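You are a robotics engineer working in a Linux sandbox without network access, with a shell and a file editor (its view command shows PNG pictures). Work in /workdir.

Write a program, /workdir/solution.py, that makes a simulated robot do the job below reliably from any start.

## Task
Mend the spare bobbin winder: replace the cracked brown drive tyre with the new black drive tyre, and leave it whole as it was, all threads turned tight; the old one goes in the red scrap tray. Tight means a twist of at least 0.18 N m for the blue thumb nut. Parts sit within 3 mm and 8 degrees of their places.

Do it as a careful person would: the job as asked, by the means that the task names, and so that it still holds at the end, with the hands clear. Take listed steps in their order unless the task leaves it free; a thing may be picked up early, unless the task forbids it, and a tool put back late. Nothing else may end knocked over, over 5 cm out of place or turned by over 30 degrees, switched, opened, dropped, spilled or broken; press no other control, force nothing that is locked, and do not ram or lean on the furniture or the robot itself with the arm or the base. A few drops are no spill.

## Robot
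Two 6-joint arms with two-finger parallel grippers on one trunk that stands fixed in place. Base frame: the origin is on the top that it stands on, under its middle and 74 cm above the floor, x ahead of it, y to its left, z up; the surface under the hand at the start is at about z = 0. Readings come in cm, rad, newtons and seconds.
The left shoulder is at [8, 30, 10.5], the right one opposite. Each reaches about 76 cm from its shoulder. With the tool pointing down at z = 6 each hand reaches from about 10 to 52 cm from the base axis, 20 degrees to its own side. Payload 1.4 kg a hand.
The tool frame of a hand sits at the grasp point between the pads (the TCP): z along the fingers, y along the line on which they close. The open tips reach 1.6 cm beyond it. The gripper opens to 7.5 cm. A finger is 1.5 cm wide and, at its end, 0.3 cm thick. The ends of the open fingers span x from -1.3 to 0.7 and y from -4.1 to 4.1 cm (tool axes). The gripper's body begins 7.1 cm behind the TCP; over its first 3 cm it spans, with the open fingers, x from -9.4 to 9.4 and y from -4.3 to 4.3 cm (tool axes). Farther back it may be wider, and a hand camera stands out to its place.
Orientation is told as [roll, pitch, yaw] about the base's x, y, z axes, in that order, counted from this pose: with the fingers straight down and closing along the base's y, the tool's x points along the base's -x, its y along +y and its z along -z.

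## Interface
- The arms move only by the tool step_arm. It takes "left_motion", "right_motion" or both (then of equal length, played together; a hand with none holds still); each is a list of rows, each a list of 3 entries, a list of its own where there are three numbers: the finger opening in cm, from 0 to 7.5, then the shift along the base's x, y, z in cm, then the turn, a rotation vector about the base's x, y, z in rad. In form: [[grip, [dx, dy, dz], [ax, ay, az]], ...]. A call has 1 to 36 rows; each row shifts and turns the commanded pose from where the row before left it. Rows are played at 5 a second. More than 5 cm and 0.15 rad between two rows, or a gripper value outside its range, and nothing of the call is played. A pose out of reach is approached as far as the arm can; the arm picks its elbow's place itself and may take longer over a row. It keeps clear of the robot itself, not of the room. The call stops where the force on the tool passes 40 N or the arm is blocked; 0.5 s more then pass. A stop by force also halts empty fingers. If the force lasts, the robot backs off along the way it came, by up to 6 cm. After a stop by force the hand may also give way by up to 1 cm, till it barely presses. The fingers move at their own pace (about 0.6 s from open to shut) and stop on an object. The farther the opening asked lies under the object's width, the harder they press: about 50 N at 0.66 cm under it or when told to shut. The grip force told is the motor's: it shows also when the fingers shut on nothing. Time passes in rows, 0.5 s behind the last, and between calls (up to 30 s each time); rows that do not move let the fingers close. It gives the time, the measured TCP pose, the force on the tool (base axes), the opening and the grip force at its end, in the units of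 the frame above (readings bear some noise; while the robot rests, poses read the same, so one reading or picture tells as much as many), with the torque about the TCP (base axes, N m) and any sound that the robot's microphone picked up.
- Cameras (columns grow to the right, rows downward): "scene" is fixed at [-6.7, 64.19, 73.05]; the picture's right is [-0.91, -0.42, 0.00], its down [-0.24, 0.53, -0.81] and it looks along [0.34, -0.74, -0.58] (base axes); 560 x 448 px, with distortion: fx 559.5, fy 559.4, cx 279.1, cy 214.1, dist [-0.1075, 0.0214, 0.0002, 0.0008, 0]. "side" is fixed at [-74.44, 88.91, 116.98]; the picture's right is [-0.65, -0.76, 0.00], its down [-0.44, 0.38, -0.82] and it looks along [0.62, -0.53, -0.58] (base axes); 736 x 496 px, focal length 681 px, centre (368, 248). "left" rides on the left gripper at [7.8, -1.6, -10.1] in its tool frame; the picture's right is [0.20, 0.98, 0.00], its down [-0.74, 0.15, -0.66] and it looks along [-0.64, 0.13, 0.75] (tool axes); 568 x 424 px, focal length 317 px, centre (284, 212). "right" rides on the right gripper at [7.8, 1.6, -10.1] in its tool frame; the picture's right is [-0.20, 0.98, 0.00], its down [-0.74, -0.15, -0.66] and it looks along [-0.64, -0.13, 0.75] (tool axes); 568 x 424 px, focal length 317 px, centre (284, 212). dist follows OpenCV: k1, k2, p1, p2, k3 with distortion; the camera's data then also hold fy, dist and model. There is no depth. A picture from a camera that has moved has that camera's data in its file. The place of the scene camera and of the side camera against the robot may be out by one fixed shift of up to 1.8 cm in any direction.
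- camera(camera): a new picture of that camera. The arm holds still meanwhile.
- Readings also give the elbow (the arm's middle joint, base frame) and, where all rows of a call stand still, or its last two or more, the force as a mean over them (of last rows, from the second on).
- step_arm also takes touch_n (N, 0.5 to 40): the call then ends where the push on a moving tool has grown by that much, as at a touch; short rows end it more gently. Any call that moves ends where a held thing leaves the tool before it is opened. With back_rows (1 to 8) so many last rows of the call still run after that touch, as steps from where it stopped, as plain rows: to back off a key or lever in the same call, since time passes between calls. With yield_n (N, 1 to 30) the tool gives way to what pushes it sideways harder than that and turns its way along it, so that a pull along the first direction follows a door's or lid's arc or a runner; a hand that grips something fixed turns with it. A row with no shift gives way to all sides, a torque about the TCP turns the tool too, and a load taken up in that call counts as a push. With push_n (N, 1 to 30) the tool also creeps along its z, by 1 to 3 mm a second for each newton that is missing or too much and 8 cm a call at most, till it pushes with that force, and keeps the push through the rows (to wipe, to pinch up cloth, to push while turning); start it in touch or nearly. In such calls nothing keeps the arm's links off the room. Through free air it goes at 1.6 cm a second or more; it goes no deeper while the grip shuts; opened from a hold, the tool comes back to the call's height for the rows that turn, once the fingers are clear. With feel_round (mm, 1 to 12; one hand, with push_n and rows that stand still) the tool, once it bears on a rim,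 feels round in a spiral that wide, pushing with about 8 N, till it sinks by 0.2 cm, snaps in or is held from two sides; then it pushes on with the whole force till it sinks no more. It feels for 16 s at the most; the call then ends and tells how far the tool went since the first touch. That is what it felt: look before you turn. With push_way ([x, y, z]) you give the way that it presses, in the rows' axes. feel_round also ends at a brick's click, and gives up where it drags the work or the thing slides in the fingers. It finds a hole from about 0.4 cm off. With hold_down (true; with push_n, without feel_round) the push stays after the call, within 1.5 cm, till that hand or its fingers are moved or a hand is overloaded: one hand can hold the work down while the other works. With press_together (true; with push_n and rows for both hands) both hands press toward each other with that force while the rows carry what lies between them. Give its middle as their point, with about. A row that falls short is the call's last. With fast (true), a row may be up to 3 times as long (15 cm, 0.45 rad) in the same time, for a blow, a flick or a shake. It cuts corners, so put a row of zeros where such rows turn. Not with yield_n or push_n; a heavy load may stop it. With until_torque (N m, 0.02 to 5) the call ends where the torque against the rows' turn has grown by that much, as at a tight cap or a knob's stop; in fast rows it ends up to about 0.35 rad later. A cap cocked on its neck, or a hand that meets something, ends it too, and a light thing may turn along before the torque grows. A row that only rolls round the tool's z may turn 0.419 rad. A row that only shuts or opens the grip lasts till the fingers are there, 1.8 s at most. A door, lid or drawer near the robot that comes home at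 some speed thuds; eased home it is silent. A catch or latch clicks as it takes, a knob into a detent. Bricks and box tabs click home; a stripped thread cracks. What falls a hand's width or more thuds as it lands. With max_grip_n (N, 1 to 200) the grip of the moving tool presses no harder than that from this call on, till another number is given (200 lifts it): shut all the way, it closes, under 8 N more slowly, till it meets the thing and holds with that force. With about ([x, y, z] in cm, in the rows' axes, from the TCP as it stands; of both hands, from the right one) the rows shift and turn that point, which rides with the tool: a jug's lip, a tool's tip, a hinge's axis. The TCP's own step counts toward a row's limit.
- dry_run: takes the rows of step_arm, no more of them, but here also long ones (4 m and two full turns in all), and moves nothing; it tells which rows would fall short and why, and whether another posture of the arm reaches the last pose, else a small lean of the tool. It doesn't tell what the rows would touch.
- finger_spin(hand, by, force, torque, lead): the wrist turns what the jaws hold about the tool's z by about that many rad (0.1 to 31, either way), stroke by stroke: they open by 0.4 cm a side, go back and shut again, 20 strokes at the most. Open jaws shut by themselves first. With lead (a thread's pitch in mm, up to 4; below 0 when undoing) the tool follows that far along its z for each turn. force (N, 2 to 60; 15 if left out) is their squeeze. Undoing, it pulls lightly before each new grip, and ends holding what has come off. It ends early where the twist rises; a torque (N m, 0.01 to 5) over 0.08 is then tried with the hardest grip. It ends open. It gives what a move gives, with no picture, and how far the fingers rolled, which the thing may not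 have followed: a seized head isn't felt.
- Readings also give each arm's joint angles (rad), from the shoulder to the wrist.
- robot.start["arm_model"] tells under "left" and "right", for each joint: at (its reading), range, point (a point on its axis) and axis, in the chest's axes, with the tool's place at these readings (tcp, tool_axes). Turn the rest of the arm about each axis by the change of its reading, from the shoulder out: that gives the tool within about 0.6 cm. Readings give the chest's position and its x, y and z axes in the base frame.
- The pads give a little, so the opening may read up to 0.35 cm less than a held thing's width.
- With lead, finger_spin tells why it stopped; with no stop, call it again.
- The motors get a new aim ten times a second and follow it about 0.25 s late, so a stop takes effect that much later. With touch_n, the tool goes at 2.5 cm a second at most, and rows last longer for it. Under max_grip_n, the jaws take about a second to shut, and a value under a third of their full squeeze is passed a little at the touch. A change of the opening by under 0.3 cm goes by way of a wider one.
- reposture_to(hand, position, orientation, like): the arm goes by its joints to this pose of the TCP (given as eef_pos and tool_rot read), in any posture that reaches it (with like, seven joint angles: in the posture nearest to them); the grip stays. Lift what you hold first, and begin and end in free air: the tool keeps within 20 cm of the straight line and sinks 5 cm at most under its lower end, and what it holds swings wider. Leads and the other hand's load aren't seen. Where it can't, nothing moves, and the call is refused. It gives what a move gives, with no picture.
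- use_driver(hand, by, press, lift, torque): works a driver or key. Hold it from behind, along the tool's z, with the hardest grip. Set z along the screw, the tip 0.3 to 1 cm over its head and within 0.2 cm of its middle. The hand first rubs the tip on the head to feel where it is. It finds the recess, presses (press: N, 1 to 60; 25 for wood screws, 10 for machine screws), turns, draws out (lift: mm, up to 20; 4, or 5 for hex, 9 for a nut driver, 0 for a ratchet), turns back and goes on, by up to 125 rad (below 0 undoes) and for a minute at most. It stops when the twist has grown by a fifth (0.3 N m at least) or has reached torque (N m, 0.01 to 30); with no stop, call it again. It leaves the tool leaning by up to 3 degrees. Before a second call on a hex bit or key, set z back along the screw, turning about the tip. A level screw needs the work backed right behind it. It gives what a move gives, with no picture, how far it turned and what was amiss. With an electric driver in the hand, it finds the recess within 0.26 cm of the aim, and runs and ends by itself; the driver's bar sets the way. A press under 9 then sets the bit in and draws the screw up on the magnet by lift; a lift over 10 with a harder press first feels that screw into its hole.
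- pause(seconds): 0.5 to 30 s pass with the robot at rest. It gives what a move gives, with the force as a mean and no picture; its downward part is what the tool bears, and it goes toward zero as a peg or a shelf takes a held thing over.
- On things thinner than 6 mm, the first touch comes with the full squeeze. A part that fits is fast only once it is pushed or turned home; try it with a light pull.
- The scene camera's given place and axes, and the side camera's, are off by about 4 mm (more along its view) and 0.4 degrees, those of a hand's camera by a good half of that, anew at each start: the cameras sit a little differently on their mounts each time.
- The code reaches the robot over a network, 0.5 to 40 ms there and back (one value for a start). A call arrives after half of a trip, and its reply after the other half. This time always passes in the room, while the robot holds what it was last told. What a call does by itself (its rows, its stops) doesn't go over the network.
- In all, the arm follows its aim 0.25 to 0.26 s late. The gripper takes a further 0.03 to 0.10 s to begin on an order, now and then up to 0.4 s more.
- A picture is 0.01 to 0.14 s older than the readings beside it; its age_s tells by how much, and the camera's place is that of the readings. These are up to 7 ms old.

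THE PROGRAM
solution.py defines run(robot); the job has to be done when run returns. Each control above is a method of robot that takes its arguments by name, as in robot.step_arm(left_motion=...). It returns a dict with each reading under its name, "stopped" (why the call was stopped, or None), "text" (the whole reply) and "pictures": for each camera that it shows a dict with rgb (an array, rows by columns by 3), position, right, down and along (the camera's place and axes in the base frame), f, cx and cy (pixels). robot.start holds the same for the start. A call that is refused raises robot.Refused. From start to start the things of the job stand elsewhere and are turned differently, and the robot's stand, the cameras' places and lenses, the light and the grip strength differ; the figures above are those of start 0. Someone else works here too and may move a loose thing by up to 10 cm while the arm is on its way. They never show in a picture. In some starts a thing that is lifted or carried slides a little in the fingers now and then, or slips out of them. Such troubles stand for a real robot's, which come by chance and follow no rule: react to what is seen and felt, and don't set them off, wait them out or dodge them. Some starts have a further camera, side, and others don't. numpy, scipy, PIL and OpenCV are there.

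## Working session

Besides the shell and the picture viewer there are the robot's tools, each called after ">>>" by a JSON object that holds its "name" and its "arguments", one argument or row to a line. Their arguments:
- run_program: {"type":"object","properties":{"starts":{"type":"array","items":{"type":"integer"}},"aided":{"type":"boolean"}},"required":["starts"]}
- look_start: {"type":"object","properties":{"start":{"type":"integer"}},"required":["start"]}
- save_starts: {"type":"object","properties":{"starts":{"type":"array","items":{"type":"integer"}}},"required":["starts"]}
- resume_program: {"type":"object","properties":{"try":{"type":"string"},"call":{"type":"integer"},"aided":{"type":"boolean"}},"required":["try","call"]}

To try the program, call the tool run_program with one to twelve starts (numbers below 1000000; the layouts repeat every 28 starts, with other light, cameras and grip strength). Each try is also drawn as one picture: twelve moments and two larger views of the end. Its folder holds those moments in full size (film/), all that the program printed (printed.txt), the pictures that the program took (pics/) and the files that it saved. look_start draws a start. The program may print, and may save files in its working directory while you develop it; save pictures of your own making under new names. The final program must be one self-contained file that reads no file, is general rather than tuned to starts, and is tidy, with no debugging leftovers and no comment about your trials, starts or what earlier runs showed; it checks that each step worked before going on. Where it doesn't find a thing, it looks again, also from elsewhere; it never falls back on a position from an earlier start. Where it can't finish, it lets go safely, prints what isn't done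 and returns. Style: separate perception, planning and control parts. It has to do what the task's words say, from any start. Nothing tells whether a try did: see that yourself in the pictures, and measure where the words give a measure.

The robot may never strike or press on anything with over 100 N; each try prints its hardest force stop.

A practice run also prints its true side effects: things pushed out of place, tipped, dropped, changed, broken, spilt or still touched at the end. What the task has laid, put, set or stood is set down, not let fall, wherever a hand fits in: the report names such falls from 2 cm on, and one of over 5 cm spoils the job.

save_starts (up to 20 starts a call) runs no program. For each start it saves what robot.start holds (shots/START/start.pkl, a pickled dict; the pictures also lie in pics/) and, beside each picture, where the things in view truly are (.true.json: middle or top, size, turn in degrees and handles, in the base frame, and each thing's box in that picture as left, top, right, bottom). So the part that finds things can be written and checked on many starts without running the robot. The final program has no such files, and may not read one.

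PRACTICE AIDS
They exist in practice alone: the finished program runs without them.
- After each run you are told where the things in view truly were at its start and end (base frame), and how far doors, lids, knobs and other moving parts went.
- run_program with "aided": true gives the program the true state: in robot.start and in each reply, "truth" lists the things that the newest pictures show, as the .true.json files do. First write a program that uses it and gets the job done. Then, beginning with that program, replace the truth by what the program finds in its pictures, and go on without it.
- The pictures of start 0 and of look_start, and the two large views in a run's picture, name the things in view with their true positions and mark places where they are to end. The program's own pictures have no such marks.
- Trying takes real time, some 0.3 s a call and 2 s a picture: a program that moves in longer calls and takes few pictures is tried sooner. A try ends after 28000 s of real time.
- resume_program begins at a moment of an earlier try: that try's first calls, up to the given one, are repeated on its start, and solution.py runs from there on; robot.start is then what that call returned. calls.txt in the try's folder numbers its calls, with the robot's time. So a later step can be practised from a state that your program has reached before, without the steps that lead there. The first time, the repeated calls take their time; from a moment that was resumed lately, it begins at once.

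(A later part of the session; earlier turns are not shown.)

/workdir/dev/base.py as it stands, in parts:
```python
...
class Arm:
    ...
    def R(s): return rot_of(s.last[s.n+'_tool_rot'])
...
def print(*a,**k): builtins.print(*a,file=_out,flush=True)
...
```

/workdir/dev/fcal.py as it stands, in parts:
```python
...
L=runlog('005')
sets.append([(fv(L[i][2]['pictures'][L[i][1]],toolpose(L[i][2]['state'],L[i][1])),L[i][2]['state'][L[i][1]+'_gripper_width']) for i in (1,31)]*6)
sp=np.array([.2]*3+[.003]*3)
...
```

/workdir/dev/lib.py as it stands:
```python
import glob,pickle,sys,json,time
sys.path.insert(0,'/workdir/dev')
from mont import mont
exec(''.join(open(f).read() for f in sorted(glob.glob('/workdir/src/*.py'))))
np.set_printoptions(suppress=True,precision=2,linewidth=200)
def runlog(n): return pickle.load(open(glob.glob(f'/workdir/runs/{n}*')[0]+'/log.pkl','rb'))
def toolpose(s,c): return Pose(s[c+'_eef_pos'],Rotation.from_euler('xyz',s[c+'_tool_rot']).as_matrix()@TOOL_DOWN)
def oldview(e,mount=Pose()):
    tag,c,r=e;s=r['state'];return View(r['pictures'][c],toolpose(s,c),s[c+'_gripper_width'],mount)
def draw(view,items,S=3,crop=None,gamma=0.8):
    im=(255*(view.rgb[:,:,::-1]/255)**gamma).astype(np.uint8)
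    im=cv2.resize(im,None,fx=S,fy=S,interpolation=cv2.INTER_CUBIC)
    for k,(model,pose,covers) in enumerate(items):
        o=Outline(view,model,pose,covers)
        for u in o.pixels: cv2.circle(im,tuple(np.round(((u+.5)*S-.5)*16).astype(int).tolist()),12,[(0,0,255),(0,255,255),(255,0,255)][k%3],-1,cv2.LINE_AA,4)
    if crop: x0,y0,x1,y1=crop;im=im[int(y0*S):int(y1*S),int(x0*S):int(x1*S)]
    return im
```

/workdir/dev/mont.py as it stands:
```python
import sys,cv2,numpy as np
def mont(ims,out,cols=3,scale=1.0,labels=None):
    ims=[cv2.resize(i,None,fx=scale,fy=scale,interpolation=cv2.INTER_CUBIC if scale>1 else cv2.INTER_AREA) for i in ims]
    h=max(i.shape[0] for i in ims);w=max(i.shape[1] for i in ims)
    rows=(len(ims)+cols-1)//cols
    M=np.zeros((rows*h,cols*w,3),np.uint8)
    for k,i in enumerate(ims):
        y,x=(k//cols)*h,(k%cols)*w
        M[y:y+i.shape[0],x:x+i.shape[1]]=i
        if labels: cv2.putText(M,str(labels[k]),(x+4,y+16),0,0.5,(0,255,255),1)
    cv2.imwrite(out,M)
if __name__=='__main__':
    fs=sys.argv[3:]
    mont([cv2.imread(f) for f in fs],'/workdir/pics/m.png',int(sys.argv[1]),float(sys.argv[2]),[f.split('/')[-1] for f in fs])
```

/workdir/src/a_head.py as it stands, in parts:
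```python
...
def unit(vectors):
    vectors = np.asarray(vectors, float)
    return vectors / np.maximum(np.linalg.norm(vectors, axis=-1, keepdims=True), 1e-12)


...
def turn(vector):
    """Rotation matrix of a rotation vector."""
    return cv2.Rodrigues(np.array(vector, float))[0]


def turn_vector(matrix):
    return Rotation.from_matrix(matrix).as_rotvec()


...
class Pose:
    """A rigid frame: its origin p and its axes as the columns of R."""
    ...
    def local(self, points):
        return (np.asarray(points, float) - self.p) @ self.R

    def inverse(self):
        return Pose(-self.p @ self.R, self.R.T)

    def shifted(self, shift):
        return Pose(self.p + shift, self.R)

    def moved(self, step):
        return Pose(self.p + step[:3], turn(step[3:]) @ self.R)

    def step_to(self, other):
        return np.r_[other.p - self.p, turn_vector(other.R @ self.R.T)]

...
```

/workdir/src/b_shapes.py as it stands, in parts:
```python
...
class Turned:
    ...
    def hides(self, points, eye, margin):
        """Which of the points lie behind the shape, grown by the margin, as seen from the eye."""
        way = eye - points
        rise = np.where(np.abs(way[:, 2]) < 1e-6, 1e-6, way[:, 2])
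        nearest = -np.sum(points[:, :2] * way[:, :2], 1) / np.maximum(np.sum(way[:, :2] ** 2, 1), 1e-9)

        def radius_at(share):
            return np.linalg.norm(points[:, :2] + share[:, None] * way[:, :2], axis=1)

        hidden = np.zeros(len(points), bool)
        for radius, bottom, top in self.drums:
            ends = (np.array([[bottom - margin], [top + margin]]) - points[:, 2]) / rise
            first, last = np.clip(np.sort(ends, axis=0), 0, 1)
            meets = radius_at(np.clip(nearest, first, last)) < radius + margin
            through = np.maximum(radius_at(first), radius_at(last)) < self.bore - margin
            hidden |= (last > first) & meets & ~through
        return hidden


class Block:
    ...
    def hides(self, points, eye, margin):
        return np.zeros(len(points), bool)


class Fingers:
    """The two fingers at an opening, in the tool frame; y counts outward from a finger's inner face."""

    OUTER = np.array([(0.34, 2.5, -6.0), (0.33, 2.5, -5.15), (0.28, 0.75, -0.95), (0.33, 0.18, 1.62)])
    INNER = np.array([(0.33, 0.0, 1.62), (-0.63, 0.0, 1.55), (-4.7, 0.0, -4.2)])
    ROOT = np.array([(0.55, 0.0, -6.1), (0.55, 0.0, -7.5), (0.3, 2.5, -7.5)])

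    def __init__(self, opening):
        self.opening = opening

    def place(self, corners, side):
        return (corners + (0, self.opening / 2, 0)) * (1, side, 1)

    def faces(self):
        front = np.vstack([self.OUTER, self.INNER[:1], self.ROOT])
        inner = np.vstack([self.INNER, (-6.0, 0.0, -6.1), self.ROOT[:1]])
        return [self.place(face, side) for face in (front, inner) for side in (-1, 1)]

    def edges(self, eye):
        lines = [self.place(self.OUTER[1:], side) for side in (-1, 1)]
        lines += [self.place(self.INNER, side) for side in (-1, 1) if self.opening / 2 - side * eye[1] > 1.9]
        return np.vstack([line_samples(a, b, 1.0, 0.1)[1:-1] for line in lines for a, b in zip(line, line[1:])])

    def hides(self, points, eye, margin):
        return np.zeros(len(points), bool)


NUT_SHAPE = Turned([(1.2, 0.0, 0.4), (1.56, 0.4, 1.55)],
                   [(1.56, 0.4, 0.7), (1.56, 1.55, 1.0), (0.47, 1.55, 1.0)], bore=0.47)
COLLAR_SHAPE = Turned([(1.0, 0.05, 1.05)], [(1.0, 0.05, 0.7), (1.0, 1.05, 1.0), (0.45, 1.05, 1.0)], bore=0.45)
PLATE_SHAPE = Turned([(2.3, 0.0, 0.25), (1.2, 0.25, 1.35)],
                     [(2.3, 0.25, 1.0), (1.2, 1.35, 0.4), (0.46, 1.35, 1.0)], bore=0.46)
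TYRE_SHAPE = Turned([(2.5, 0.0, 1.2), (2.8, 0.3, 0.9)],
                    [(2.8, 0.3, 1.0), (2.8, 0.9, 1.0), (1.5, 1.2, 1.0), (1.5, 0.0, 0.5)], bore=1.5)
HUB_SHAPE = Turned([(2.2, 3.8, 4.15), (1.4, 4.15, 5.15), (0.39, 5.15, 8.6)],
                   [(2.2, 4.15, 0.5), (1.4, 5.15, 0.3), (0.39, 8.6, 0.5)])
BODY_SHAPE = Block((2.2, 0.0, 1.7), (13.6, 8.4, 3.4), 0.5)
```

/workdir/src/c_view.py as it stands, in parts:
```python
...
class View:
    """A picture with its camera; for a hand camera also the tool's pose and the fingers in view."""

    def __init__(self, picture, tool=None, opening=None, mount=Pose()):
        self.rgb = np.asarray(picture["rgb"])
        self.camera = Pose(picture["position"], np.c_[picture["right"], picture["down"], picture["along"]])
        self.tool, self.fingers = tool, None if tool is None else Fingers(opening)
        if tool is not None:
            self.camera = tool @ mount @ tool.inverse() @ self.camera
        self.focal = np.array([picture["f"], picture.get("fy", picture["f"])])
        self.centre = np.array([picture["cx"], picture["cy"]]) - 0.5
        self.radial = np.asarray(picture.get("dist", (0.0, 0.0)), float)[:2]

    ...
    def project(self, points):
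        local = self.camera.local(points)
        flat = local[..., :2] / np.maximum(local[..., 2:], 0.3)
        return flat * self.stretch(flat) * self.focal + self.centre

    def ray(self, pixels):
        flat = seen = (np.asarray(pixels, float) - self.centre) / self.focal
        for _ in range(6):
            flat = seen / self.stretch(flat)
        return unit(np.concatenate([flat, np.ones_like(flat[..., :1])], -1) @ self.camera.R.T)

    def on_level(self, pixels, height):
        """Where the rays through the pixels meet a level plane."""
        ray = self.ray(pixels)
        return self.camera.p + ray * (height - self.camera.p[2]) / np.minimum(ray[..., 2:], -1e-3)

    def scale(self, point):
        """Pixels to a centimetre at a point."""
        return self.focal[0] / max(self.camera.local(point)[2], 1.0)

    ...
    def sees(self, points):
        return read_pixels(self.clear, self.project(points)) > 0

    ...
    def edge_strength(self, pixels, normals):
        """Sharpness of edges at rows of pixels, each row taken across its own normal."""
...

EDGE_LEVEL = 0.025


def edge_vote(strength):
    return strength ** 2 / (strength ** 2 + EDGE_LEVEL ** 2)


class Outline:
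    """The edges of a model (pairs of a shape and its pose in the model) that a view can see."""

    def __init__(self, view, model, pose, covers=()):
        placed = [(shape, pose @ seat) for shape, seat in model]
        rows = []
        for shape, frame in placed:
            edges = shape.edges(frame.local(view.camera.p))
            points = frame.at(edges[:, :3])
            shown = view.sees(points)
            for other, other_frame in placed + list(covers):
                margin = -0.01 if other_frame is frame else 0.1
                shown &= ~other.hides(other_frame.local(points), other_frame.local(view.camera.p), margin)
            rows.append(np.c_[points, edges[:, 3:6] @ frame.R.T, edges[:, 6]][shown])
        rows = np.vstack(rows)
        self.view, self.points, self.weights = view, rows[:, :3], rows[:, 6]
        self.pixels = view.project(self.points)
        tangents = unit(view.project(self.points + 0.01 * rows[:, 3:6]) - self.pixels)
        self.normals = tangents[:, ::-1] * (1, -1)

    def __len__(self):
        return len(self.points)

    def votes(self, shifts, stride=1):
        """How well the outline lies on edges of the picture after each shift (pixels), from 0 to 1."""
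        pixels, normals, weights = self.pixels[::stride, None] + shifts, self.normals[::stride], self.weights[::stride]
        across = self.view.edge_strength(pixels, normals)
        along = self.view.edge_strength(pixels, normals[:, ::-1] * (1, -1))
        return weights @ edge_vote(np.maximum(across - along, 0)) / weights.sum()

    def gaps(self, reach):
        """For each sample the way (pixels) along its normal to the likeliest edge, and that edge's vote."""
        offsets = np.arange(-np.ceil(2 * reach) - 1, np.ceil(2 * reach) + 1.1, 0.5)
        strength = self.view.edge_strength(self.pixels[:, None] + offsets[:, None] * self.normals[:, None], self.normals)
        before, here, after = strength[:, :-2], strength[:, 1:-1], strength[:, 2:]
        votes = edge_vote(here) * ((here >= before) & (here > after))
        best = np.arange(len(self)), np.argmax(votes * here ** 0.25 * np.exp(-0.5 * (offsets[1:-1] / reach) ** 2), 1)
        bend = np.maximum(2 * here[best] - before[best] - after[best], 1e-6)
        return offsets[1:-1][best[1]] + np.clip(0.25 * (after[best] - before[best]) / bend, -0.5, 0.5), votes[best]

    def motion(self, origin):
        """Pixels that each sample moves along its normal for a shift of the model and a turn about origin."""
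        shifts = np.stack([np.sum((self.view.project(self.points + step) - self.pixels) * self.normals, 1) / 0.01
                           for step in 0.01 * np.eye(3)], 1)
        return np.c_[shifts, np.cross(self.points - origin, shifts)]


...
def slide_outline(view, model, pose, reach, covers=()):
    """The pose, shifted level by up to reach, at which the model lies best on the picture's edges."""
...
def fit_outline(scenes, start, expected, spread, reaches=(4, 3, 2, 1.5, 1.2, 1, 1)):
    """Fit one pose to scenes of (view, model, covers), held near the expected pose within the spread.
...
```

View /workdir/pics/m.png

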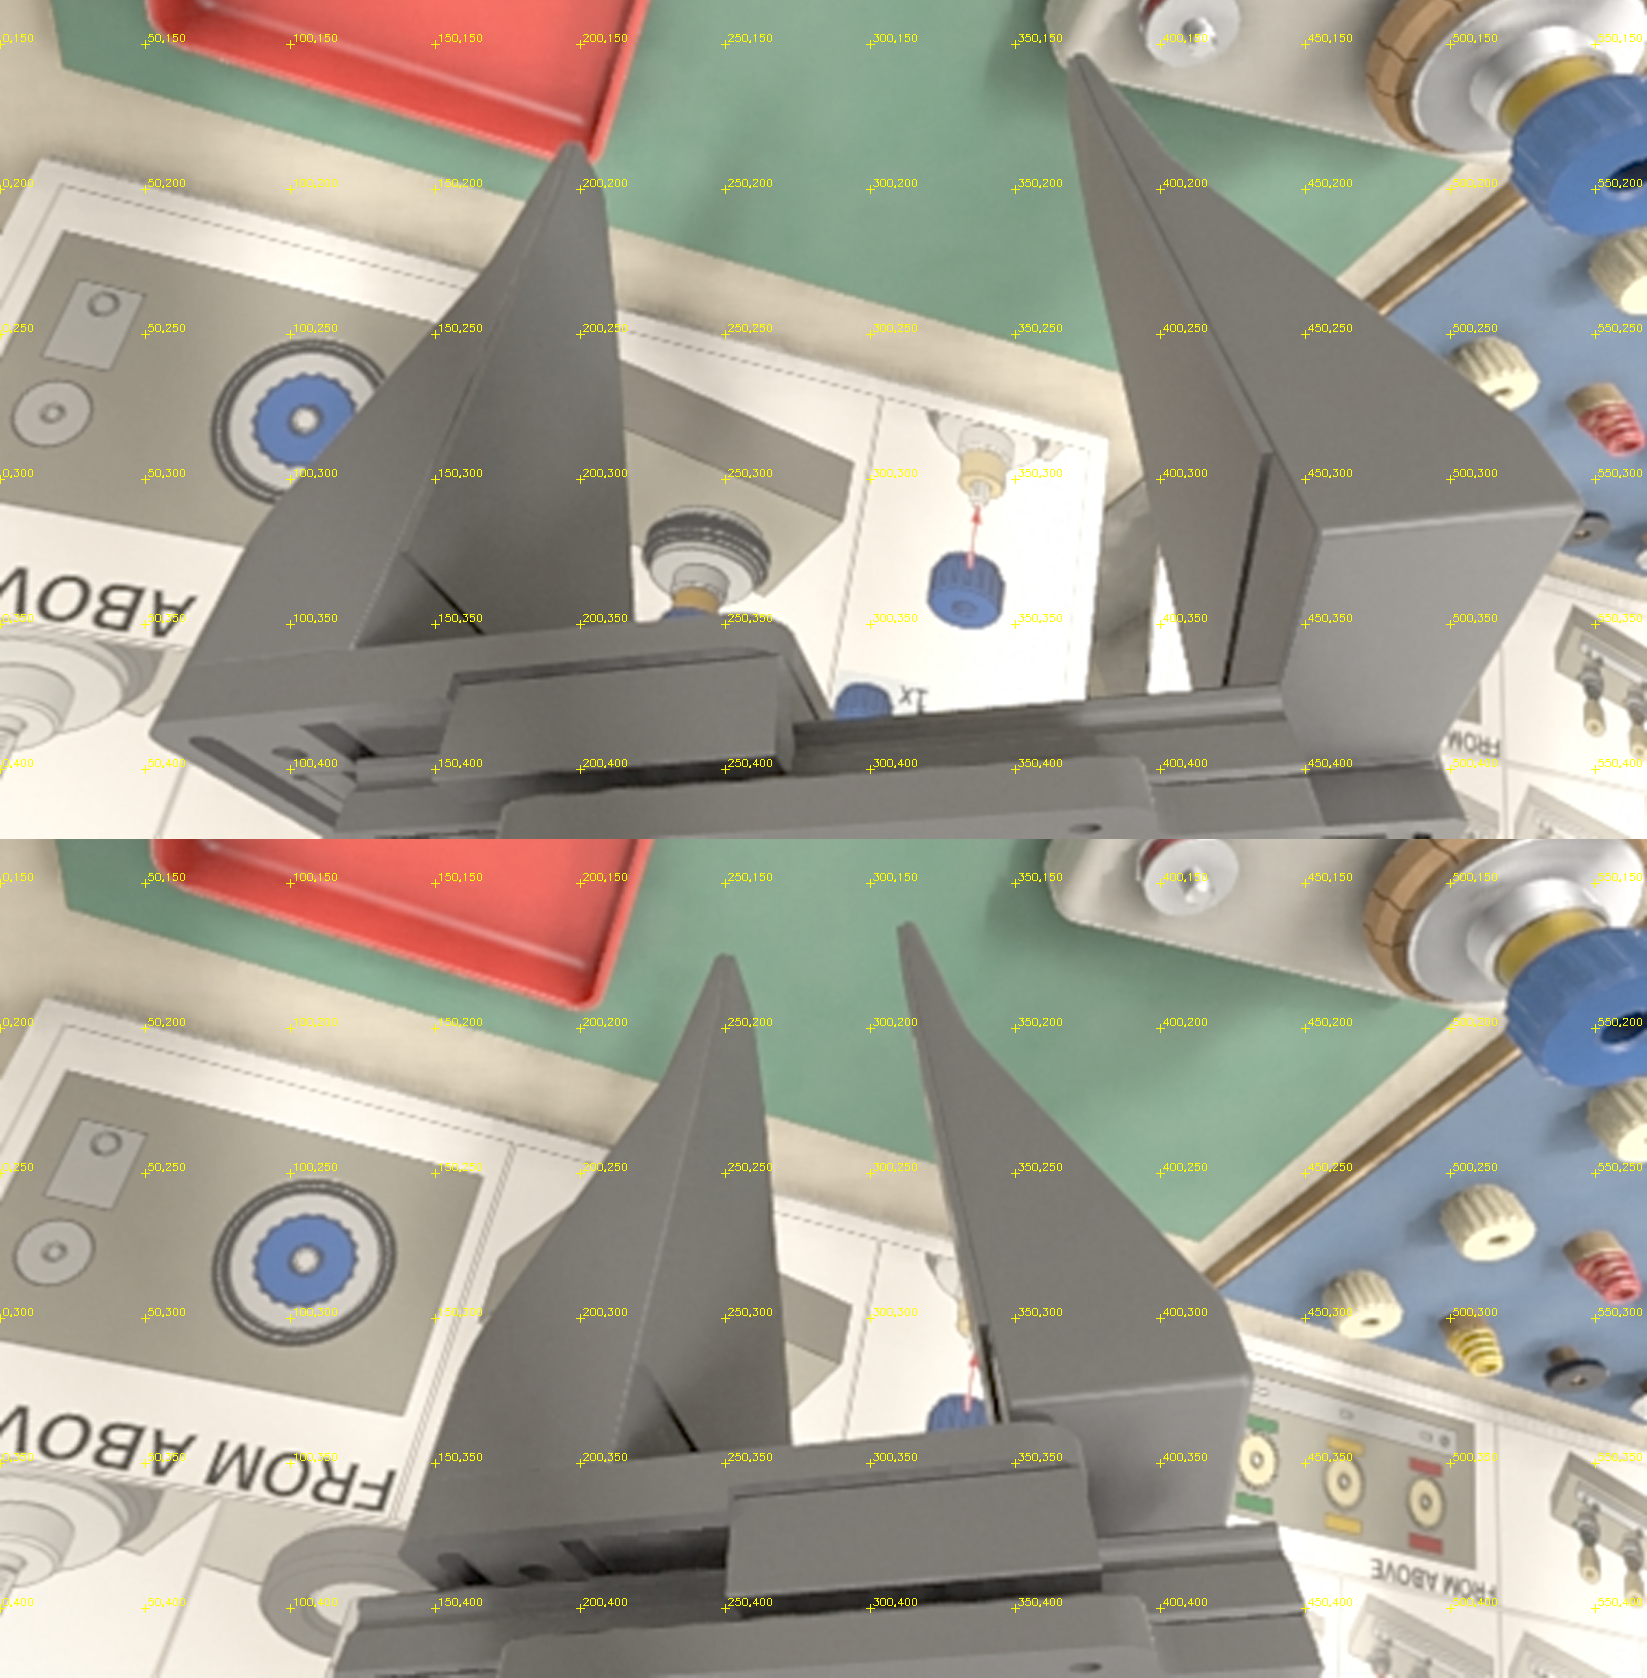

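```bash
cd /workdir/dev; sed -i 's/for i in (1,31)/for i in (1,30)/' fcal.py; time python3 fcal.py; python3 - <<'E'
from lib import *
np.set_printoptions(precision=3)
for n in ('006','005'):
  L=runlog(n)
  for cam in ('left','right'):
    A=[];b=[]
    for tag,c,r in L:
        if c!=cam or 'state' not in r: continue
        T=toolpose(r['state'],c);A.append(np.c_[T.R,np.eye(3)[:,:2]]);b.append(r['pictures'][c]['position']-T.p)
    if not A: continue
    A=np.vstack(A);b=np.hstack(b);x=np.linalg.lstsq(A,b,rcond=None)[0];print(cam,x,(A@x-b).reshape(-1,3).std(0))
C=[]
for s in range(28):
    d=pickle.load(open(f'/workdir/shots/{s}/start.pkl','rb'));m=toolpose(d,'right').inverse()@View(d['pictures']['right']).camera;C.append(np.r_[m.p,turn_vector(m.R)])
print(np.mean(C,0),np.std(C,0))
E
```

```text
q 0.6392452722877001 0.35560691528366156 mean [0.1  0.   0.22 0.01 0.18 0.01] sd [0.19 0.15 0.24 0.26 0.13 0.1 ]
q 0.8523952274961305 0.5502821263327796 mean [ 0.04  0.01 -0.04 -0.    0.09  0.  ] sd [0.21 0.15 0.21 0.18 0.08 0.1 ]
q 0.9224555813935507 0.7080157666369642 mean [ 0.02  0.01 -0.01 -0.01 -0.01 -0.  ] sd [0.21 0.15 0.21 0.12 0.1  0.11]
q 0.9249409137126611 0.7280787471833586 mean [ 0.01  0.01  0.   -0.01 -0.   -0.  ] sd [0.21 0.15 0.21 0.11 0.1  0.12]
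q 0.9227332639518059 0.6143914506165593 mean [ 0.01  0.01  0.   -0.01  0.   -0.  ] sd [0.21 0.15 0.21 0.11 0.1  0.12]
[[ 0.569  2.385 -5.124]
 [ 0.567  0.741 -1.192]
 [ 0.537  0.262  1.608]
 [ 0.336  0.019  1.609]
 [-0.713 -0.046  1.371]
 [-5.236  0.213 -3.736]]
[array([ 0.273,  0.165, -0.191]), array([ 0.304,  0.154, -0.178]), array([-0.263, -0.245,  0.136]), array([-0.202, -0.218,  0.168]), array([-0.097, -0.136, -0.165]), array([-0.057, -0.262, -0.163])]
left [  7.818  -1.621 -10.039  -0.007   0.093] [0.018 0.014 0.017]
right [  7.818   1.631 -10.028   0.061  -0.146] [0.015 0.018 0.019]
right [  7.814   1.614 -10.034   0.115  -0.046] [0.019 0.015 0.018]
[  7.804   1.616 -10.03   -0.515  -0.633   1.69 ] [0.089 0.096 0.015 0.001 0.001 0.001]
real	0m10.375s
user	0m7.688s
sys	0m0.748s
```

```bash
cd /workdir; python3 - <<'E'
s=open('src/b_shapes.py').read()
s=s.replace("[(0.34, 2.5, -6.0), (0.33, 2.5, -5.15), (0.28, 0.75, -0.95), (0.33, 0.18, 1.62)]","[(0.57, 2.39, -6.0), (0.57, 2.39, -5.12), (0.57, 0.74, -1.19), (0.54, 0.26, 1.61)]")
s=s.replace("[(0.33, 0.0, 1.62), (-0.63, 0.0, 1.55), (-4.7, 0.0, -4.2)]","[(0.34, 0.02, 1.61), (-0.71, -0.05, 1.37), (-5.24, 0.21, -3.74)]")
open('src/b_shapes.py','w').write(s)
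E
cat > dev/wcal.py <<'E'
from lib import *
Z=lambda z:Pose((0,0,z))
def stack(n): return [(BODY_SHAPE,Z(0)),(HUB_SHAPE,Z(0))]+[(TYRE_SHAPE,Z(4.2)),(PLATE_SHAPE,Z(5.4)),(COLLAR_SHAPE,Z(6.8)),(NUT_SHAPE,Z(7.9))][:n]
def fmount(es):
    sc=[]
    for tag,c,r in es:
        v=View(r['pictures'][c]);T=toolpose(r['state'],c);v.camera=T.inverse()@v.camera;v.camera.p=np.array([7.81,1.62 if c=='right' else -1.62,-10.03]);sc.append((v,[(Fingers(r['state'][c+'_gripper_width']),Pose())],()))
    f=fit_outline(sc,Pose(),Pose(),[.2]*3+[.003]*3,(8,6,4,3,2,1.5,1,1));return f.pose.inverse()@v.camera
def mk(e,m):
    v=oldview(e);v.camera=v.tool@m;return v
def data():
    D=[]
    L=runlog('006');W=Pose((25.9,-1.9,1.2),turn([0,0,np.radians(-80)]))
    for k in (0,24):
        m=fmount(L[k:k+4]);D+=[(mk(e,m),4,W,e[0]) for e in L[k+5:k+24]]
    L=runlog('005');W=Pose((33.5,-6,1.2),turn([0,0,np.radians(-98)]));m=fmount([L[1],L[30]])
    D+=[(mk(L[i],m),n,W,L[i][0]) for i,n in ((5,2),(6,2),(14,1),(15,1),(24,0),(25,0),(26,0),(27,0))]
    return D
sp=[1]*3+[.06]*3
if __name__=='__main__':
  ims=[]
  for i,(v,n,W,tag) in enumerate(data()):
    t=time.time();p=slide_outline(v,stack(n),W,1.5);f=fit_outline([(v,stack(n),())],p,W,sp,(6,5,4,3,2,1.5,1.2,1,1))
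    print(i,tag,'top',f.pose.at((0,0,8.7))-W.at((0,0,8.7)),'rot',np.degrees(W.step_to(f.pose)[3:]),round(f.quality,2),f.samples,round(time.time()-t,2))
    if i in (0,25,38,41,43,44): ims.append(draw(v,[(stack(n),f.pose,())],2,(130,0,420,250)))
  mont(ims,'/workdir/pics/m.png',3)
E
cd dev; python3 wcal.py
```

```text
0 yaw0 top [ 0.58  1.14 -0.14] rot [ 1.94  3.78 -0.79] 0.64 506 0.34
1 yaw-0.8 top [ 0.14  0.88 -0.17] rot [ 3.18 -0.3  -1.55] 0.47 508 0.3
2 yaw-1.6 top [ 0.47  1.17 -0.42] rot [ 2.2   3.36 -1.48] 0.77 485 0.28
3 yaw-0.8 top [ 0.24  0.94 -0.21] rot [ 3.26 -0.7  -1.34] 0.45 500 0.27
4 yaw0 top [ 0.55  1.35 -0.21] rot [ 1.1   2.56 -1.3 ] 0.49 504 0.25
5 yaw0.8 top [ 0.57  1.26 -0.08] rot [ 1.44  4.22 -1.32] 0.77 545 0.25
6 yaw1.6 top [ 0.42  1.27 -0.24] rot [ 0.84  4.26 -1.43] 0.78 504 0.28
7 yaw0.8 top [ 0.37  1.14 -0.11] rot [ 1.37  4.17 -1.66] 0.78 540 0.19
8 yaw0 top [ 0.61  1.15 -0.13] rot [ 1.97  4.11 -1.24] 0.75 508 0.15
9 [1, 0, 0] top [ 0.61  1.15 -0.12] rot [ 1.96  4.23 -1.22] 0.75 514 0.16
10 [1, 0, 0] top [ 0.7   1.21 -0.08] rot [ 1.95  4.24 -0.98] 0.76 499 0.16
11 [-1, 0, 0] top [ 0.59  1.1  -0.14] rot [ 1.85  3.23 -0.58] 0.53 506 0.17
12 [-1, 0, 0] top [ 0.61  1.12 -0.1 ] rot [ 1.94  4.27 -1.11] 0.76 522 0.16
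13 [0, 1, 0] top [ 0.73  1.15 -0.18] rot [ 1.96  4.18 -1.04] 0.76 533 0.16
14 [0, 1, 0] top [ 0.73  1.16 -0.27] rot [ 1.96  4.26 -0.88] 0.77 532 0.16
15 [0, -1, 0] top [ 0.54  1.12 -0.28] rot [ 2.15  4.15 -1.23] 0.77 525 0.17
16 [0, -1, 0] top [ 0.59  1.13 -0.19] rot [ 2.16  4.21 -1.26] 0.76 519 0.17
17 [0, 0, 1] top [ 0.55  1.16 -0.14] rot [ 2.07  4.23 -1.22] 0.78 521 0.16
18 [0, 0, -1] top [ 0.6   1.11 -0.15] rot [ 2.14  3.05 -1.17] 0.64 520 0.17
19 yaw0 top [ 0.22 -0.93 -0.11] rot [-1.34  3.62 -2.1 ] 0.78 480 0.17
20 yaw-0.8 top [ 0.   -0.88 -0.24] rot [-0.9   0.49 -2.7 ] 0.55 541 0.29
21 yaw-1.6 top [ 0.34 -1.01 -0.22] rot [-0.53  3.69 -2.25] 0.79 541 0.25
22 yaw-0.8 top [-0.06 -0.8  -0.14] rot [-0.99  1.6  -2.17] 0.53 545 0.21
23 yaw0 top [ 0.18 -0.9  -0.09] rot [-1.22  3.59 -2.08] 0.79 480 0.16
24 yaw0.8 top [ 0.19 -1.1  -0.14] rot [-1.14  3.25 -1.95] 0.8 436 0.17
25 yaw1.6 top [ 0.17 -1.22 -0.35] rot [-1.3   2.97 -1.87] 0.78 434 0.22
26 yaw0.8 top [ 0.35 -1.18 -0.19] rot [-1.32  3.31 -2.21] 0.8 431 0.27
27 yaw0 top [ 0.32 -1.02 -0.11] rot [-1.1   3.25 -2.71] 0.71 479 0.24
28 [1, 0, 0] top [ 0.35 -0.9  -0.17] rot [-0.64  0.18 -2.93] 0.53 465 0.2
29 [1, 0, 0] top [ 0.3  -0.92 -0.12] rot [-0.58  0.63 -2.75] 0.52 443 0.16
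30 [-1, 0, 0] top [ 0.19 -0.81 -0.03] rot [-0.95  3.14 -2.37] 0.7 453 0.16
31 [-1, 0, 0] top [ 0.24 -0.87 -0.13] rot [-0.67  0.79 -2.42] 0.54 478 0.19
32 [0, 1, 0] top [ 0.13 -0.88 -0.08] rot [-1.23  3.68 -2.04] 0.78 466 0.16
33 [0, 1, 0] top [ 0.14 -0.94 -0.  ] rot [-1.14  3.69 -2.01] 0.79 446 0.17
34 [0, -1, 0] top [ 0.39 -1.   -0.08] rot [-0.61  0.51 -2.71] 0.53 462 0.18
35 [0, -1, 0] top [ 0.36 -1.   -0.08] rot [-1.2   3.62 -2.43] 0.78 480 0.24
36 [0, 0, 1] top [ 0.32 -1.07 -0.04] rot [-1.12  3.46 -2.48] 0.77 480 0.23
37 [0, 0, -1] top [ 0.37 -1.03 -0.07] rot [-0.78  1.78 -2.22] 0.57 480 0.15
38 plate top [ 0.25  0.24 -0.24] rot [ 0.72 -0.53  0.31] 0.79 500 0.14
39 plate top [ 0.21  0.29 -0.19] rot [ 0.6  -0.55  0.18] 0.74 461 0.16
40 tyre top [ 0.11  0.39 -0.26] rot [ 0.69 -0.6   0.57] 0.79 451 0.1
41 tyre top [ 0.02  0.31 -0.11] rot [ 1.19 -0.43  0.21] 0.65 422 0.14
42 hub top [ 0.18  0.37 -0.27] rot [ 0.53 -0.59  0.55] 0.81 366 0.08
43 hub top [ 0.09  0.34 -0.18] rot [ 0.34 -0.45  0.35] 0.77 367 0.09
44 hub side top [0.48 0.65 0.29] rot [ 0.51 -0.38  0.14] 0.64 364 0.08
45 hub side top [0.53 0.58 0.05] rot [-0.58  1.16  0.46] 0.61 345 0.1
```

View /workdir/pics/m.png

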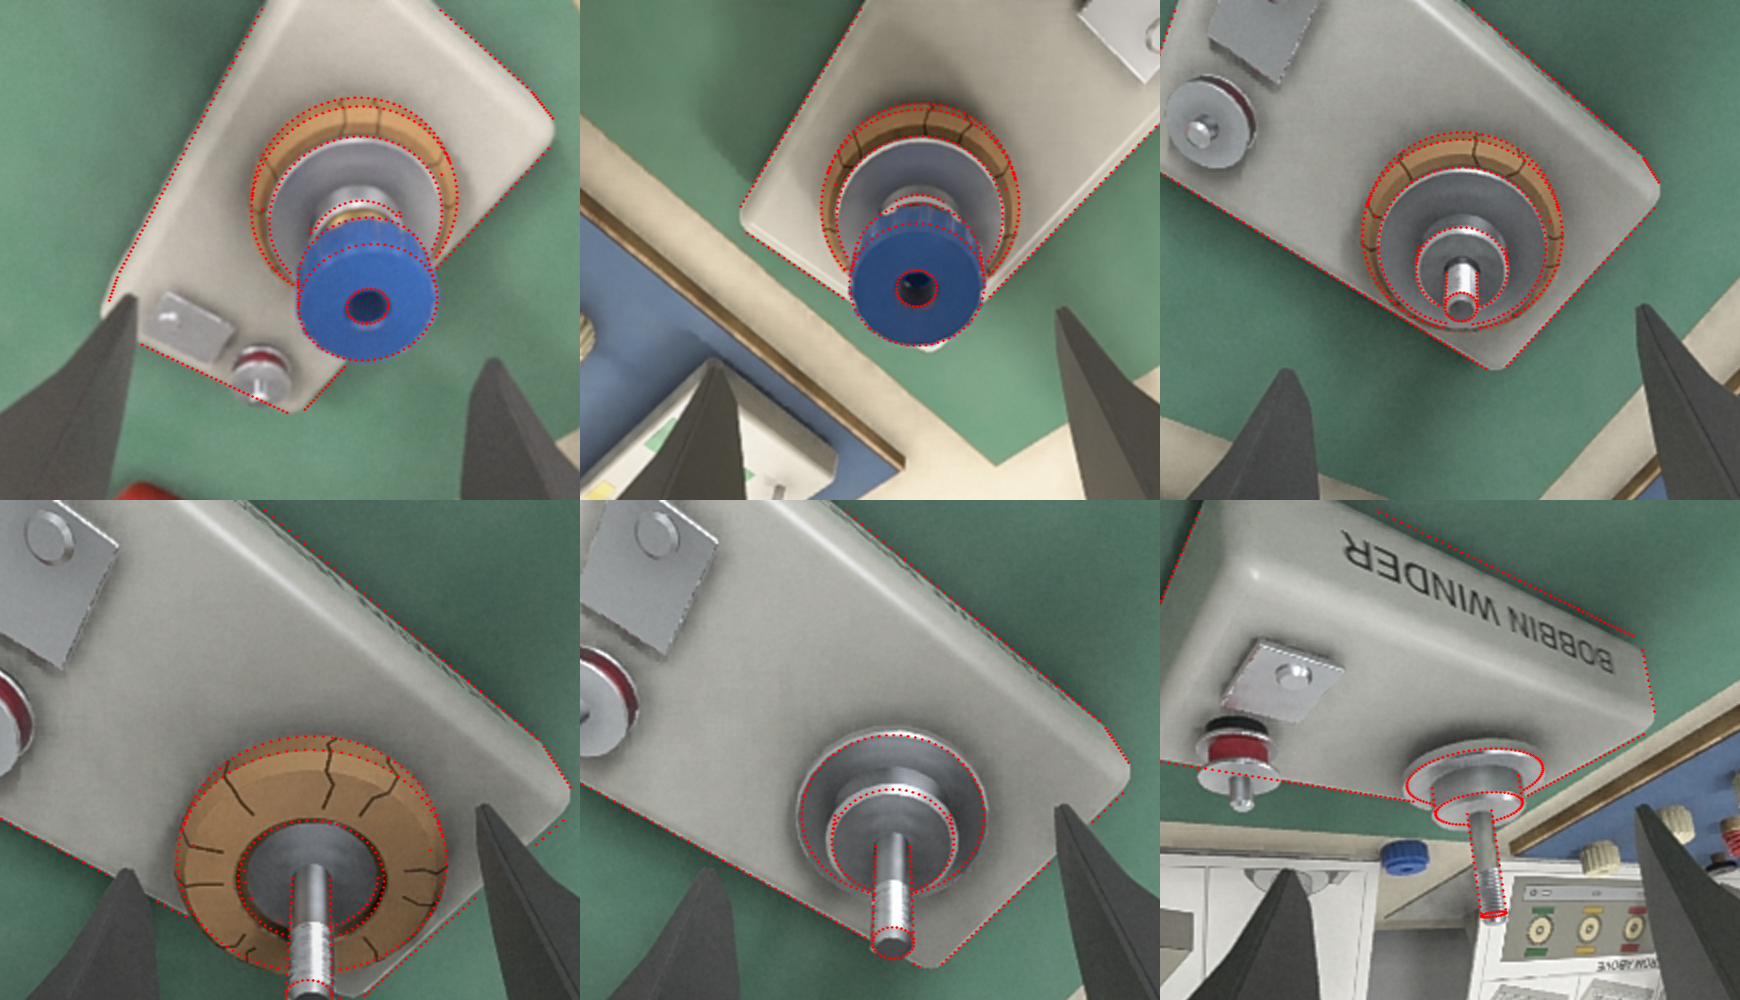

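```bash
cd /workdir; python3 - <<'E'
s=open('src/c_view.py').read()
i=s.index('class Outline:')
s=s[:i]+'''class Outline:
    """The edges of a model (pairs of a shape and its pose in the model) that a view can see.

    covers: further pairs of a shape and its pose in the base frame, which may stand in front.
    """

    def __init__(self, view, model, pose, covers=()):
        placed = [(shape, pose @ seat) for shape, seat in model]
        rows = []
        for number, (shape, frame) in enumerate(placed):
            edges = shape.edges(frame.local(view.camera.p))
            rows.append(np.c_[frame.at(edges[:, :3]), edges[:, 3:6] @ frame.R.T, edges[:, 6], np.full(len(edges), number)])
        rows = np.vstack(rows)
        rows = rows[view.sees(rows[:, :3])]
        for number, (shape, frame) in enumerate(placed + list(covers)):
            margin = np.where(rows[:, 7] == number, -0.01, 0.1)
            rows = rows[~shape.hides(frame.local(rows[:, :3]), frame.local(view.camera.p), margin)]
        self.view, self.points, self.weights = view, rows[:, :3], rows[:, 6]
        self.pixels = view.project(self.points)
        tangents = unit(view.project(self.points + 0.01 * rows[:, 3:6]) - self.pixels)
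        self.normals = tangents[:, ::-1] * (1, -1)

    def __len__(self):
        return len(self.points)

    def votes(self, shifts, stride=1):
        """How well the outline lies on edges of the picture after each shift (pixels), from 0 to 1."""
        pixels, normals, weights = self.pixels[::stride, None] + shifts, self.normals[::stride], self.weights[::stride]
        across = self.view.edge_strength(pixels, normals)
        along = self.view.edge_strength(pixels, normals[:, ::-1] * (1, -1))
        return weights @ edge_vote(np.maximum(across - along, 0)) / weights.sum()

    def edges_near(self, reach, count):
        """For each sample the strongest edges within reach along its normal: their offsets and votes."""
        offsets = np.arange(-reach - 0.5, reach + 0.6, 0.5)
        strength = self.view.edge_strength(self.pixels[:, None] + offsets[:, None] * self.normals[:, None], self.normals)
        before, here, after = strength[:, :-2], strength[:, 1:-1], strength[:, 2:]
        strongest = cv2.dilate(np.ascontiguousarray(here), np.ones((1, 15), np.uint8)) + 1e-6
        votes = edge_vote(here) * np.sqrt(here / strongest) * ((here >= before) & (here > after))
        places = offsets[1:-1] + np.clip(0.25 * (after - before) / np.maximum(2 * here - before - after, 1e-6), -0.5, 0.5)
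        best = np.argsort(-votes, axis=1)[:, :count]
        return np.take_along_axis(places, best, 1), np.take_along_axis(votes, best, 1)

    def motion(self, origin):
        """Pixels that each sample moves along its normal for a shift of the model and a turn about origin."""
        shifts = np.stack([np.sum((self.view.project(self.points + step) - self.pixels) * self.normals, 1) / 0.01
                           for step in 0.01 * np.eye(3)], 1)
        return np.c_[shifts, np.cross(self.points - origin, shifts)]


@dataclass
class Fit:
    pose: Pose
    quality: float
    samples: int


def spread_of(level, height, tilt, heading=1e-3):
    """Standard deviations of a pose: its shift and its turn along the base's axes."""
    return np.array([level, level, height, tilt, tilt, heading])


def slide_outline(view, model, pose, reach, covers=()):
    """The pose, shifted level by up to reach, at which the model lies best on the picture's edges."""
    outline = Outline(view, model, pose, covers)
    if len(outline) < MIN_SAMPLES:
        return pose
    anchor = outline.points.mean(0)
    span = reach * view.scale(anchor)
    steps = 1.5 * np.arange(-int(span / 1.5), int(span / 1.5) + 1)
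    shifts = np.stack(np.meshgrid(steps, steps), -1).reshape(-1, 2)
    shifts = shifts[np.linalg.norm(shifts, axis=1) <= span]
    votes = outline.votes(shifts, 1 + len(outline) // 150) * (1 - 0.1 * np.sum(shifts ** 2, 1) / span ** 2)
    return pose.shifted(view.on_level(view.project(anchor) + shifts[np.argmax(votes)], anchor[2]) - anchor)


def fit_round(outlines, pose, expected, spread, reach, tries):
    """One linearised round of fitting, from several trial poses at once; gives the best."""
    motion = np.vstack([outline.motion(pose.p) for outline in outlines])
    weights = np.concatenate([outline.weights for outline in outlines])
    offsets, votes = map(np.vstack, zip(*(outline.edges_near(3 * reach + 1, 4) for outline in outlines)))
    hold, wanted = np.diag(1 / spread ** 2), pose.step_to(expected)
    scatter = np.linalg.inv(hold + 6 * motion.T @ motion / (len(motion) * (1.3 * reach) ** 2))
    steps = np.random.default_rng(0).standard_normal((tries, 6)) @ np.linalg.cholesky(scatter).T
    steps[0] = 0
    for width in np.geomspace(max(0.7 * reach, 1.0), 0.9, 4 + 2 * int(reach)):
        gaps = offsets - (steps @ motion.T)[..., None]
        shares = votes / (1 + (gaps / (1.5 * width)) ** 2) ** 3
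        shares *= weights[:, None] / (shares.sum(2, keepdims=True) + 0.3) / (2 * width)
        matrices = hold + (motion.T * shares.sum(2)[:, None]) @ motion
        steps = np.linalg.solve(matrices, (hold @ wanted + (shares * offsets).sum(2) @ motion)[..., None])[..., 0]
    support = np.max(votes * np.exp(-0.5 * (offsets - (steps @ motion.T)[..., None]) ** 2), 2) @ weights
    best = np.argmax(support - np.sum(((steps - wanted) / spread) ** 2, 1))
    return Fit(pose.moved(steps[best]), support[best] / weights.sum(), len(weights))


def fit_outline(scenes, expected, spread, start=None, reach=3):
    """Fit one pose to scenes of (view, model, covers), held near the expected pose within the spread.

    reach: by about how many pixels the outline at the start pose may be off.
    """
    fit = Fit(start or expected, 0.0, 0)
    for width, tries in ((reach, 12 * reach), (1, 1), (1, 1)):
        outlines = [Outline(view, model, fit.pose, covers) for view, model, covers in scenes]
        outlines = [outline for outline in outlines if len(outline) >= MIN_SAMPLES]
        if not outlines:
            return Fit(fit.pose, 0.0, 0)
        fit = fit_round(outlines, fit.pose, expected, spread, width, tries)
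    return fit


'''
s=s.replace("EDGE_LEVEL = 0.025\n","EDGE_LEVEL = 0.025\nMIN_SAMPLES = 20\n")
s=s.replace('''tool=None, opening=None, mount=Pose()):''','''tool=None, opening=None, mount=None):''').replace('''        if tool is not None:
            self.camera = tool @ mount @ tool.inverse() @ self.camera
''','''        if mount is not None:
            self.camera = tool @ mount
''').replace("None if tool is None else Fingers(opening)","None if opening is None else Fingers(opening)")
open('src/c_view.py','w').write(s)
s=open('src/b_shapes.py').read()
s=s.replace("ends = (np.array([[bottom - margin], [top + margin]]) - points[:, 2]) / rise","ends = np.stack([bottom - margin - points[:, 2], top + margin - points[:, 2]]) / rise")
open('src/b_shapes.py','w').write(s)
s=open('dev/wcal.py').read()
s=s.replace("f=fit_outline(sc,Pose(),Pose(),[.2]*3+[.003]*3,(8,6,4,3,2,1.5,1,1))","f=fit_outline(sc,Pose(),spread_of(.2,.2,.003,.003),reach=8)")
s=s.replace("fit_outline([(v,stack(n),())],p,W,sp,(6,5,4,3,2,1.5,1.2,1,1))","fit_outline([(v,stack(n),())],W,sp,p,6)").replace("sp=[1]*3+[.06]*3","sp=spread_of(1,.5,.06,.06)")
open('dev/wcal.py','w').write(s)
E
cat > dev/scal.py <<'E'
"""shape calibration: items = list of (view, model, pose, covers, spread)"""
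from lib import *
def calib(items,shapes,body=None,fixed=(),iters=4,sd=0.05):
    keys=[(s,k,a) for s in shapes for k in range(len(s.rims)) for a in (0,1)]+([(body,k,0) for k in range(6)] if body else [])
    K=len(keys);tot=np.zeros(K);items=[list(i) for i in items];exp=[i[2] for i in items]
    for it in range(iters):
        H=np.diag([1/(1e-4 if key in fixed else (0.2 if key[0] is body else sd))**2 for key in keys]);g=-H@tot;qs=[]
        for item,e in zip(items,exp):
            v,model,pose,covers,sp=item
            f=fit_outline([(v,model,covers)],e,sp,pose,1);item[2]=pose=f.pose;qs.append(f.quality)
            o=Outline(v,model,pose,covers)
            if len(o)<20: continue
            off,vo=o.edges_near(4,3);w=vo*np.exp(-.5*(off/(1.8 if it<2 else 1.2))**2);b=w.argmax(1);gp=off[np.arange(len(o)),b];W=w.max(1)*o.weights/2
            J=o.motion(pose.p);Js=np.zeros((len(o),K))
            for s,seat in model:
                fr=pose@seat;loc=fr.local(o.points);Jl=J[:,:3]@fr.R;r=np.hypot(loc[:,0],loc[:,1])
                for j,(s2,k,a) in enumerate(keys):
                    if s2 is not s: continue
                    if s is body:
                        d=loc-s.middle;ex=np.maximum(np.abs(d)-(s.half-s.rounding),0);m=np.abs(np.linalg.norm(ex,axis=1)-s.rounding)<1e-6;on=(ex>1e-9)&m[:,None];sg=np.sign(d)
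                        Js[:,j]=[Jl[:,0]*on[:,0]*(sg[:,0]>0),Jl[:,0]*on[:,0]*(sg[:,0]<0),Jl[:,1]*on[:,1]*sg[:,1],Jl[:,2]*on[:,2]*(sg[:,2]>0),Jl[:,2]*on[:,2]*(sg[:,2]<0),np.sum(Jl*on*sg*(ex/s.rounding-1),1)][k]
                    else:
                        m=(np.abs(r-s.rims[k][0])<1e-6)&(np.abs(loc[:,2]-s.rims[k][1])<1e-6)
                        Js[:,j]=m*(Jl[:,2] if a else np.sum(Jl[:,:2]*loc[:,:2],1)/np.maximum(r,1e-6))
            J=np.c_[J,Js];A=J.T@(J*W[:,None]);b=J.T@(gp*W);A[:6,:6]+=np.diag(1/sp**2);b[:6]+=pose.step_to(e)/sp**2
            Q=A[6:,:6]@np.linalg.inv(A[:6,:6]);H+=A[6:,6:]-Q@A[:6,6:];g+=b[6:]-Q@b[:6]
        x=np.linalg.solve(H,g);tot+=x;print('q',np.mean(qs).round(3),np.min(qs).round(3))
        for (s,k,a),dx in zip(keys,x):
            if s is body:
                if k<5:
                    ax,sg=[(0,1),(0,-1),(1,0),(2,1),(2,-1)][k]
                    if sg: s.middle[ax]+=dx/2;s.half[ax]+=sg*dx/2
                    else: s.half[ax]+=dx
                else: s.rounding+=dx
            else: rim=list(s.rims[k]);rim[a]+=dx;s.rims[k]=tuple(rim)
    for s in shapes: print([tuple(round(float(a),3) for a in r) for r in s.rims])
    if body: print('body',body.middle.round(3).tolist(),(2*body.half).round(3).tolist(),body.rounding)
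    return items
E
cd dev; python3 - <<'E'
from wcal import *
from scal import calib
items=[]
for v,n,W,tag in data():
    f=fit_outline([(v,stack(n),())],W,sp,slide_outline(v,stack(n),W,1.5),6);items.append((v,stack(n),f.pose,(),sp));print(round(f.quality,2),end=' ')
it=calib(items,[],BODY_SHAPE)
it=calib(it,[NUT_SHAPE,PLATE_SHAPE,TYRE_SHAPE,HUB_SHAPE],BODY_SHAPE,fixed=[(TYRE_SHAPE,0,0),(BODY_SHAPE,2,0),(PLATE_SHAPE,0,1)],iters=1)
v,m,p,_,_=it[44];v2,_,p2,_,_=it[38]
for a,b in (((130+82/2,275/2),(130+46/2,125/2)),((130+82/2,305/2),(130+41/2,131/2))):
    d1=v.ray(a)@p.R;d2=v2.ray(b)@p2.R;o1=p.local(v.camera.p);o2=p2.local(v2.camera.p);t=np.linalg.lstsq(np.c_[d1,-d2],o2-o1,rcond=None)[0];print(o1+t[0]*d1,o2+t[1]*d2,20.5/v2.scale(p2.at(o1+t[0]*d1)))
E
```

```text
0.75 0.77 0.77 0.78 0.75 0.75 0.77 0.77 0.74 0.74 0.75 0.75 0.75 0.74 0.75 0.76 0.75 0.76 0.74 0.77 0.77 0.78 0.78 0.78 0.79 0.77 0.79 0.77 0.77 0.77 0.76 0.77 0.77 0.77 0.78 0.77 0.78 0.77 0.78 0.72 0.77 0.67 0.8 0.78 0.63 0.64 q 0.758 0.627
q 0.797 0.646
q 0.805 0.643
q 0.804 0.641
body [2.206, 0.0, 1.627] [13.73, 8.518, 3.044] 0.6731723944847621
q 0.807 0.761
[(1.565, 0.388, 0.7), (1.572, 1.424, 1.0), (0.437, 1.494, 1.0)]
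[(2.316, 0.25, 1.0), (1.209, 1.278, 0.4), (0.46, 1.35, 1.0)]
[(2.8, 0.203, 1.0), (2.817, 0.866, 1.0), (1.535, 1.154, 1.0), (1.5, 0.0, 0.5)]
[(2.236, 4.125, 0.5), (1.374, 5.131, 0.3), (0.397, 8.558, 0.5)]
body [2.207, 0.0, 1.619] [13.729, 8.518, 3.041] 0.6780183043835551
[6.97 1.39 4.42] [7.05 1.44 4.46] 1.0570481316148796
[7.04 1.33 5.3 ] [6.97 1.29 5.27] 1.0094100324137456
```

```bash
cd /workdir/dev; cat >> lib.py <<'E'
def shot(s):
    d=pickle.load(open(f'/workdir/shots/{s}/start.pkl','rb'));th={}
    for f in glob.glob(f'/workdir/shots/{s}/pics/*.true.json'):
        for t in json.load(open(f))['things']: th[t['name']]=t
    return d,th
E
python3 - <<'E'
from lib import *
R={}
def ch(c): c=np.array(c,float)+6;return np.stack([np.log(c[...,0]/c[...,1]),np.log(c[...,2]/c[...,1]),np.log(c.mean(-1))],-1)
for s in range(28):
    d,th=shot(s)
    for c in d['pictures']:
        v=View(d['pictures'][c]);C=ch(cv2.GaussianBlur(v.rgb,(0,0),1));g=(C[...,0]<-0.25)&(C[...,1]<-0.05)
        if g.sum()<1500: continue
        G=np.median(C[g],0);R.setdefault('green_'+c,[]).append(G)
        if c!='scene': continue
        for n,k,off in (('blue thumb nut','centre',(0,1,.8)),('scrap tray','top',(0,0,0)),('black drive tyre','centre',(0,2.1,.5)),('spare winder body','centre',(-2,-2,-1.2)),('scrap tray','top',None)):
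            p=np.array(th[n][k])+off if off else np.array([5,-12,0]);u=v.project(p).round().astype(int)
            R.setdefault(n if off else 'table',[]).append(C[u[1],u[0]]-G)
for k,v in R.items(): print(k,len(v),*np.percentile(v,[0,10,50,90,100],axis=0))
L=runlog('005')
for i,n,pts in ((1,'collar',[(266,176),(280,160),(280,195)]),(10,'plate',[(245,165),(280,140),(280,200)]),(12,'plate',[(280,200)]),(20,'brown',[(230,160),(280,135),(280,220)]),(29,'black',[(240,160),(290,215)]),(23,'red',[(240,110)])):
    C=ch(cv2.GaussianBlur(L[i][2]['pictures']['right']['rgb'],(0,0),1));g=(C[...,0]<-0.25)&(C[...,1]<-0.05);G=np.median(C[g],0)
    print(n,G,[C[y,x]-G for x,y in pts])
E
```

```text
green_scene 28 [-0.39 -0.27  4.18] [-0.37 -0.25  4.31] [-0.34 -0.2   4.43] [-0.3  -0.16  4.56] [-0.26 -0.14  4.59]
blue thumb nut 28 [-0.35  0.01 -0.53] [-0.2   0.24 -0.21] [-0.09  0.69  0.03] [0.28 0.77 0.21] [0.32 0.89 0.27]
scrap tray 28 [ 0.72 -0.   -0.19] [ 1.59  0.04 -0.14] [ 1.69  0.07 -0.04] [1.75 0.12 0.07] [1.77 0.16 0.3 ]
black drive tyre 28 [ 0.06 -0.02 -1.23] [ 0.14  0.06 -0.97] [ 0.27  0.13 -0.5 ] [ 0.37  0.19 -0.04] [0.41 0.21 1.  ]
spare winder body 28 [-0.1  -0.07 -0.15] [0.34 0.1  0.09] [0.36 0.12 0.41] [0.39 0.17 0.56] [0.58 0.71 0.62]
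table 28 [ 0.29  0.04 -0.2 ] [0.37 0.05 0.18] [0.4  0.05 0.77] [0.41 0.18 0.81] [0.42 0.33 0.83]
green_right 28 [-0.43 -0.26  4.26] [-0.39 -0.24  4.31] [-0.35 -0.19  4.47] [-0.3  -0.15  4.62] [-0.29 -0.12  4.85]
green_side 28 [-0.41 -0.26  4.2 ] [-0.38 -0.22  4.29] [-0.34 -0.19  4.4 ] [-0.32 -0.15  4.59] [-0.29 -0.13  4.73]
green_left 22 [-0.38 -0.24  4.39] [-0.37 -0.24  4.5 ] [-0.34 -0.21  4.64] [-0.31 -0.15  4.82] [-0.3  -0.14  4.84]
collar [-0.37 -0.17  4.53] [array([ 0.62, -0.92, -0.58]), array([ 0.39, -1.25, -0.5 ]), array([ 0.6 , -1.06, -0.46])]
plate [-0.36 -0.16  4.56] [array([ 0.34,  0.18, -0.2 ]), array([0.33, 0.21, 0.17]), array([ 0.33,  0.19, -0.05])]
plate [-0.37 -0.17  4.51] [array([0.34, 0.18, 0.36])]
brown [-0.36 -0.17  4.39] [array([ 0.64, -0.24,  0.23]), array([ 0.64, -0.21,  0.28]), array([ 0.66, -0.24,  0.11])]
black [-0.36 -0.17  4.47] [array([ 0.36,  0.23, -0.51]), array([ 0.34,  0.17, -0.84])]
red [-0.36 -0.17  4.53] [array([ 1.35,  0.1 , -0.63])]
```

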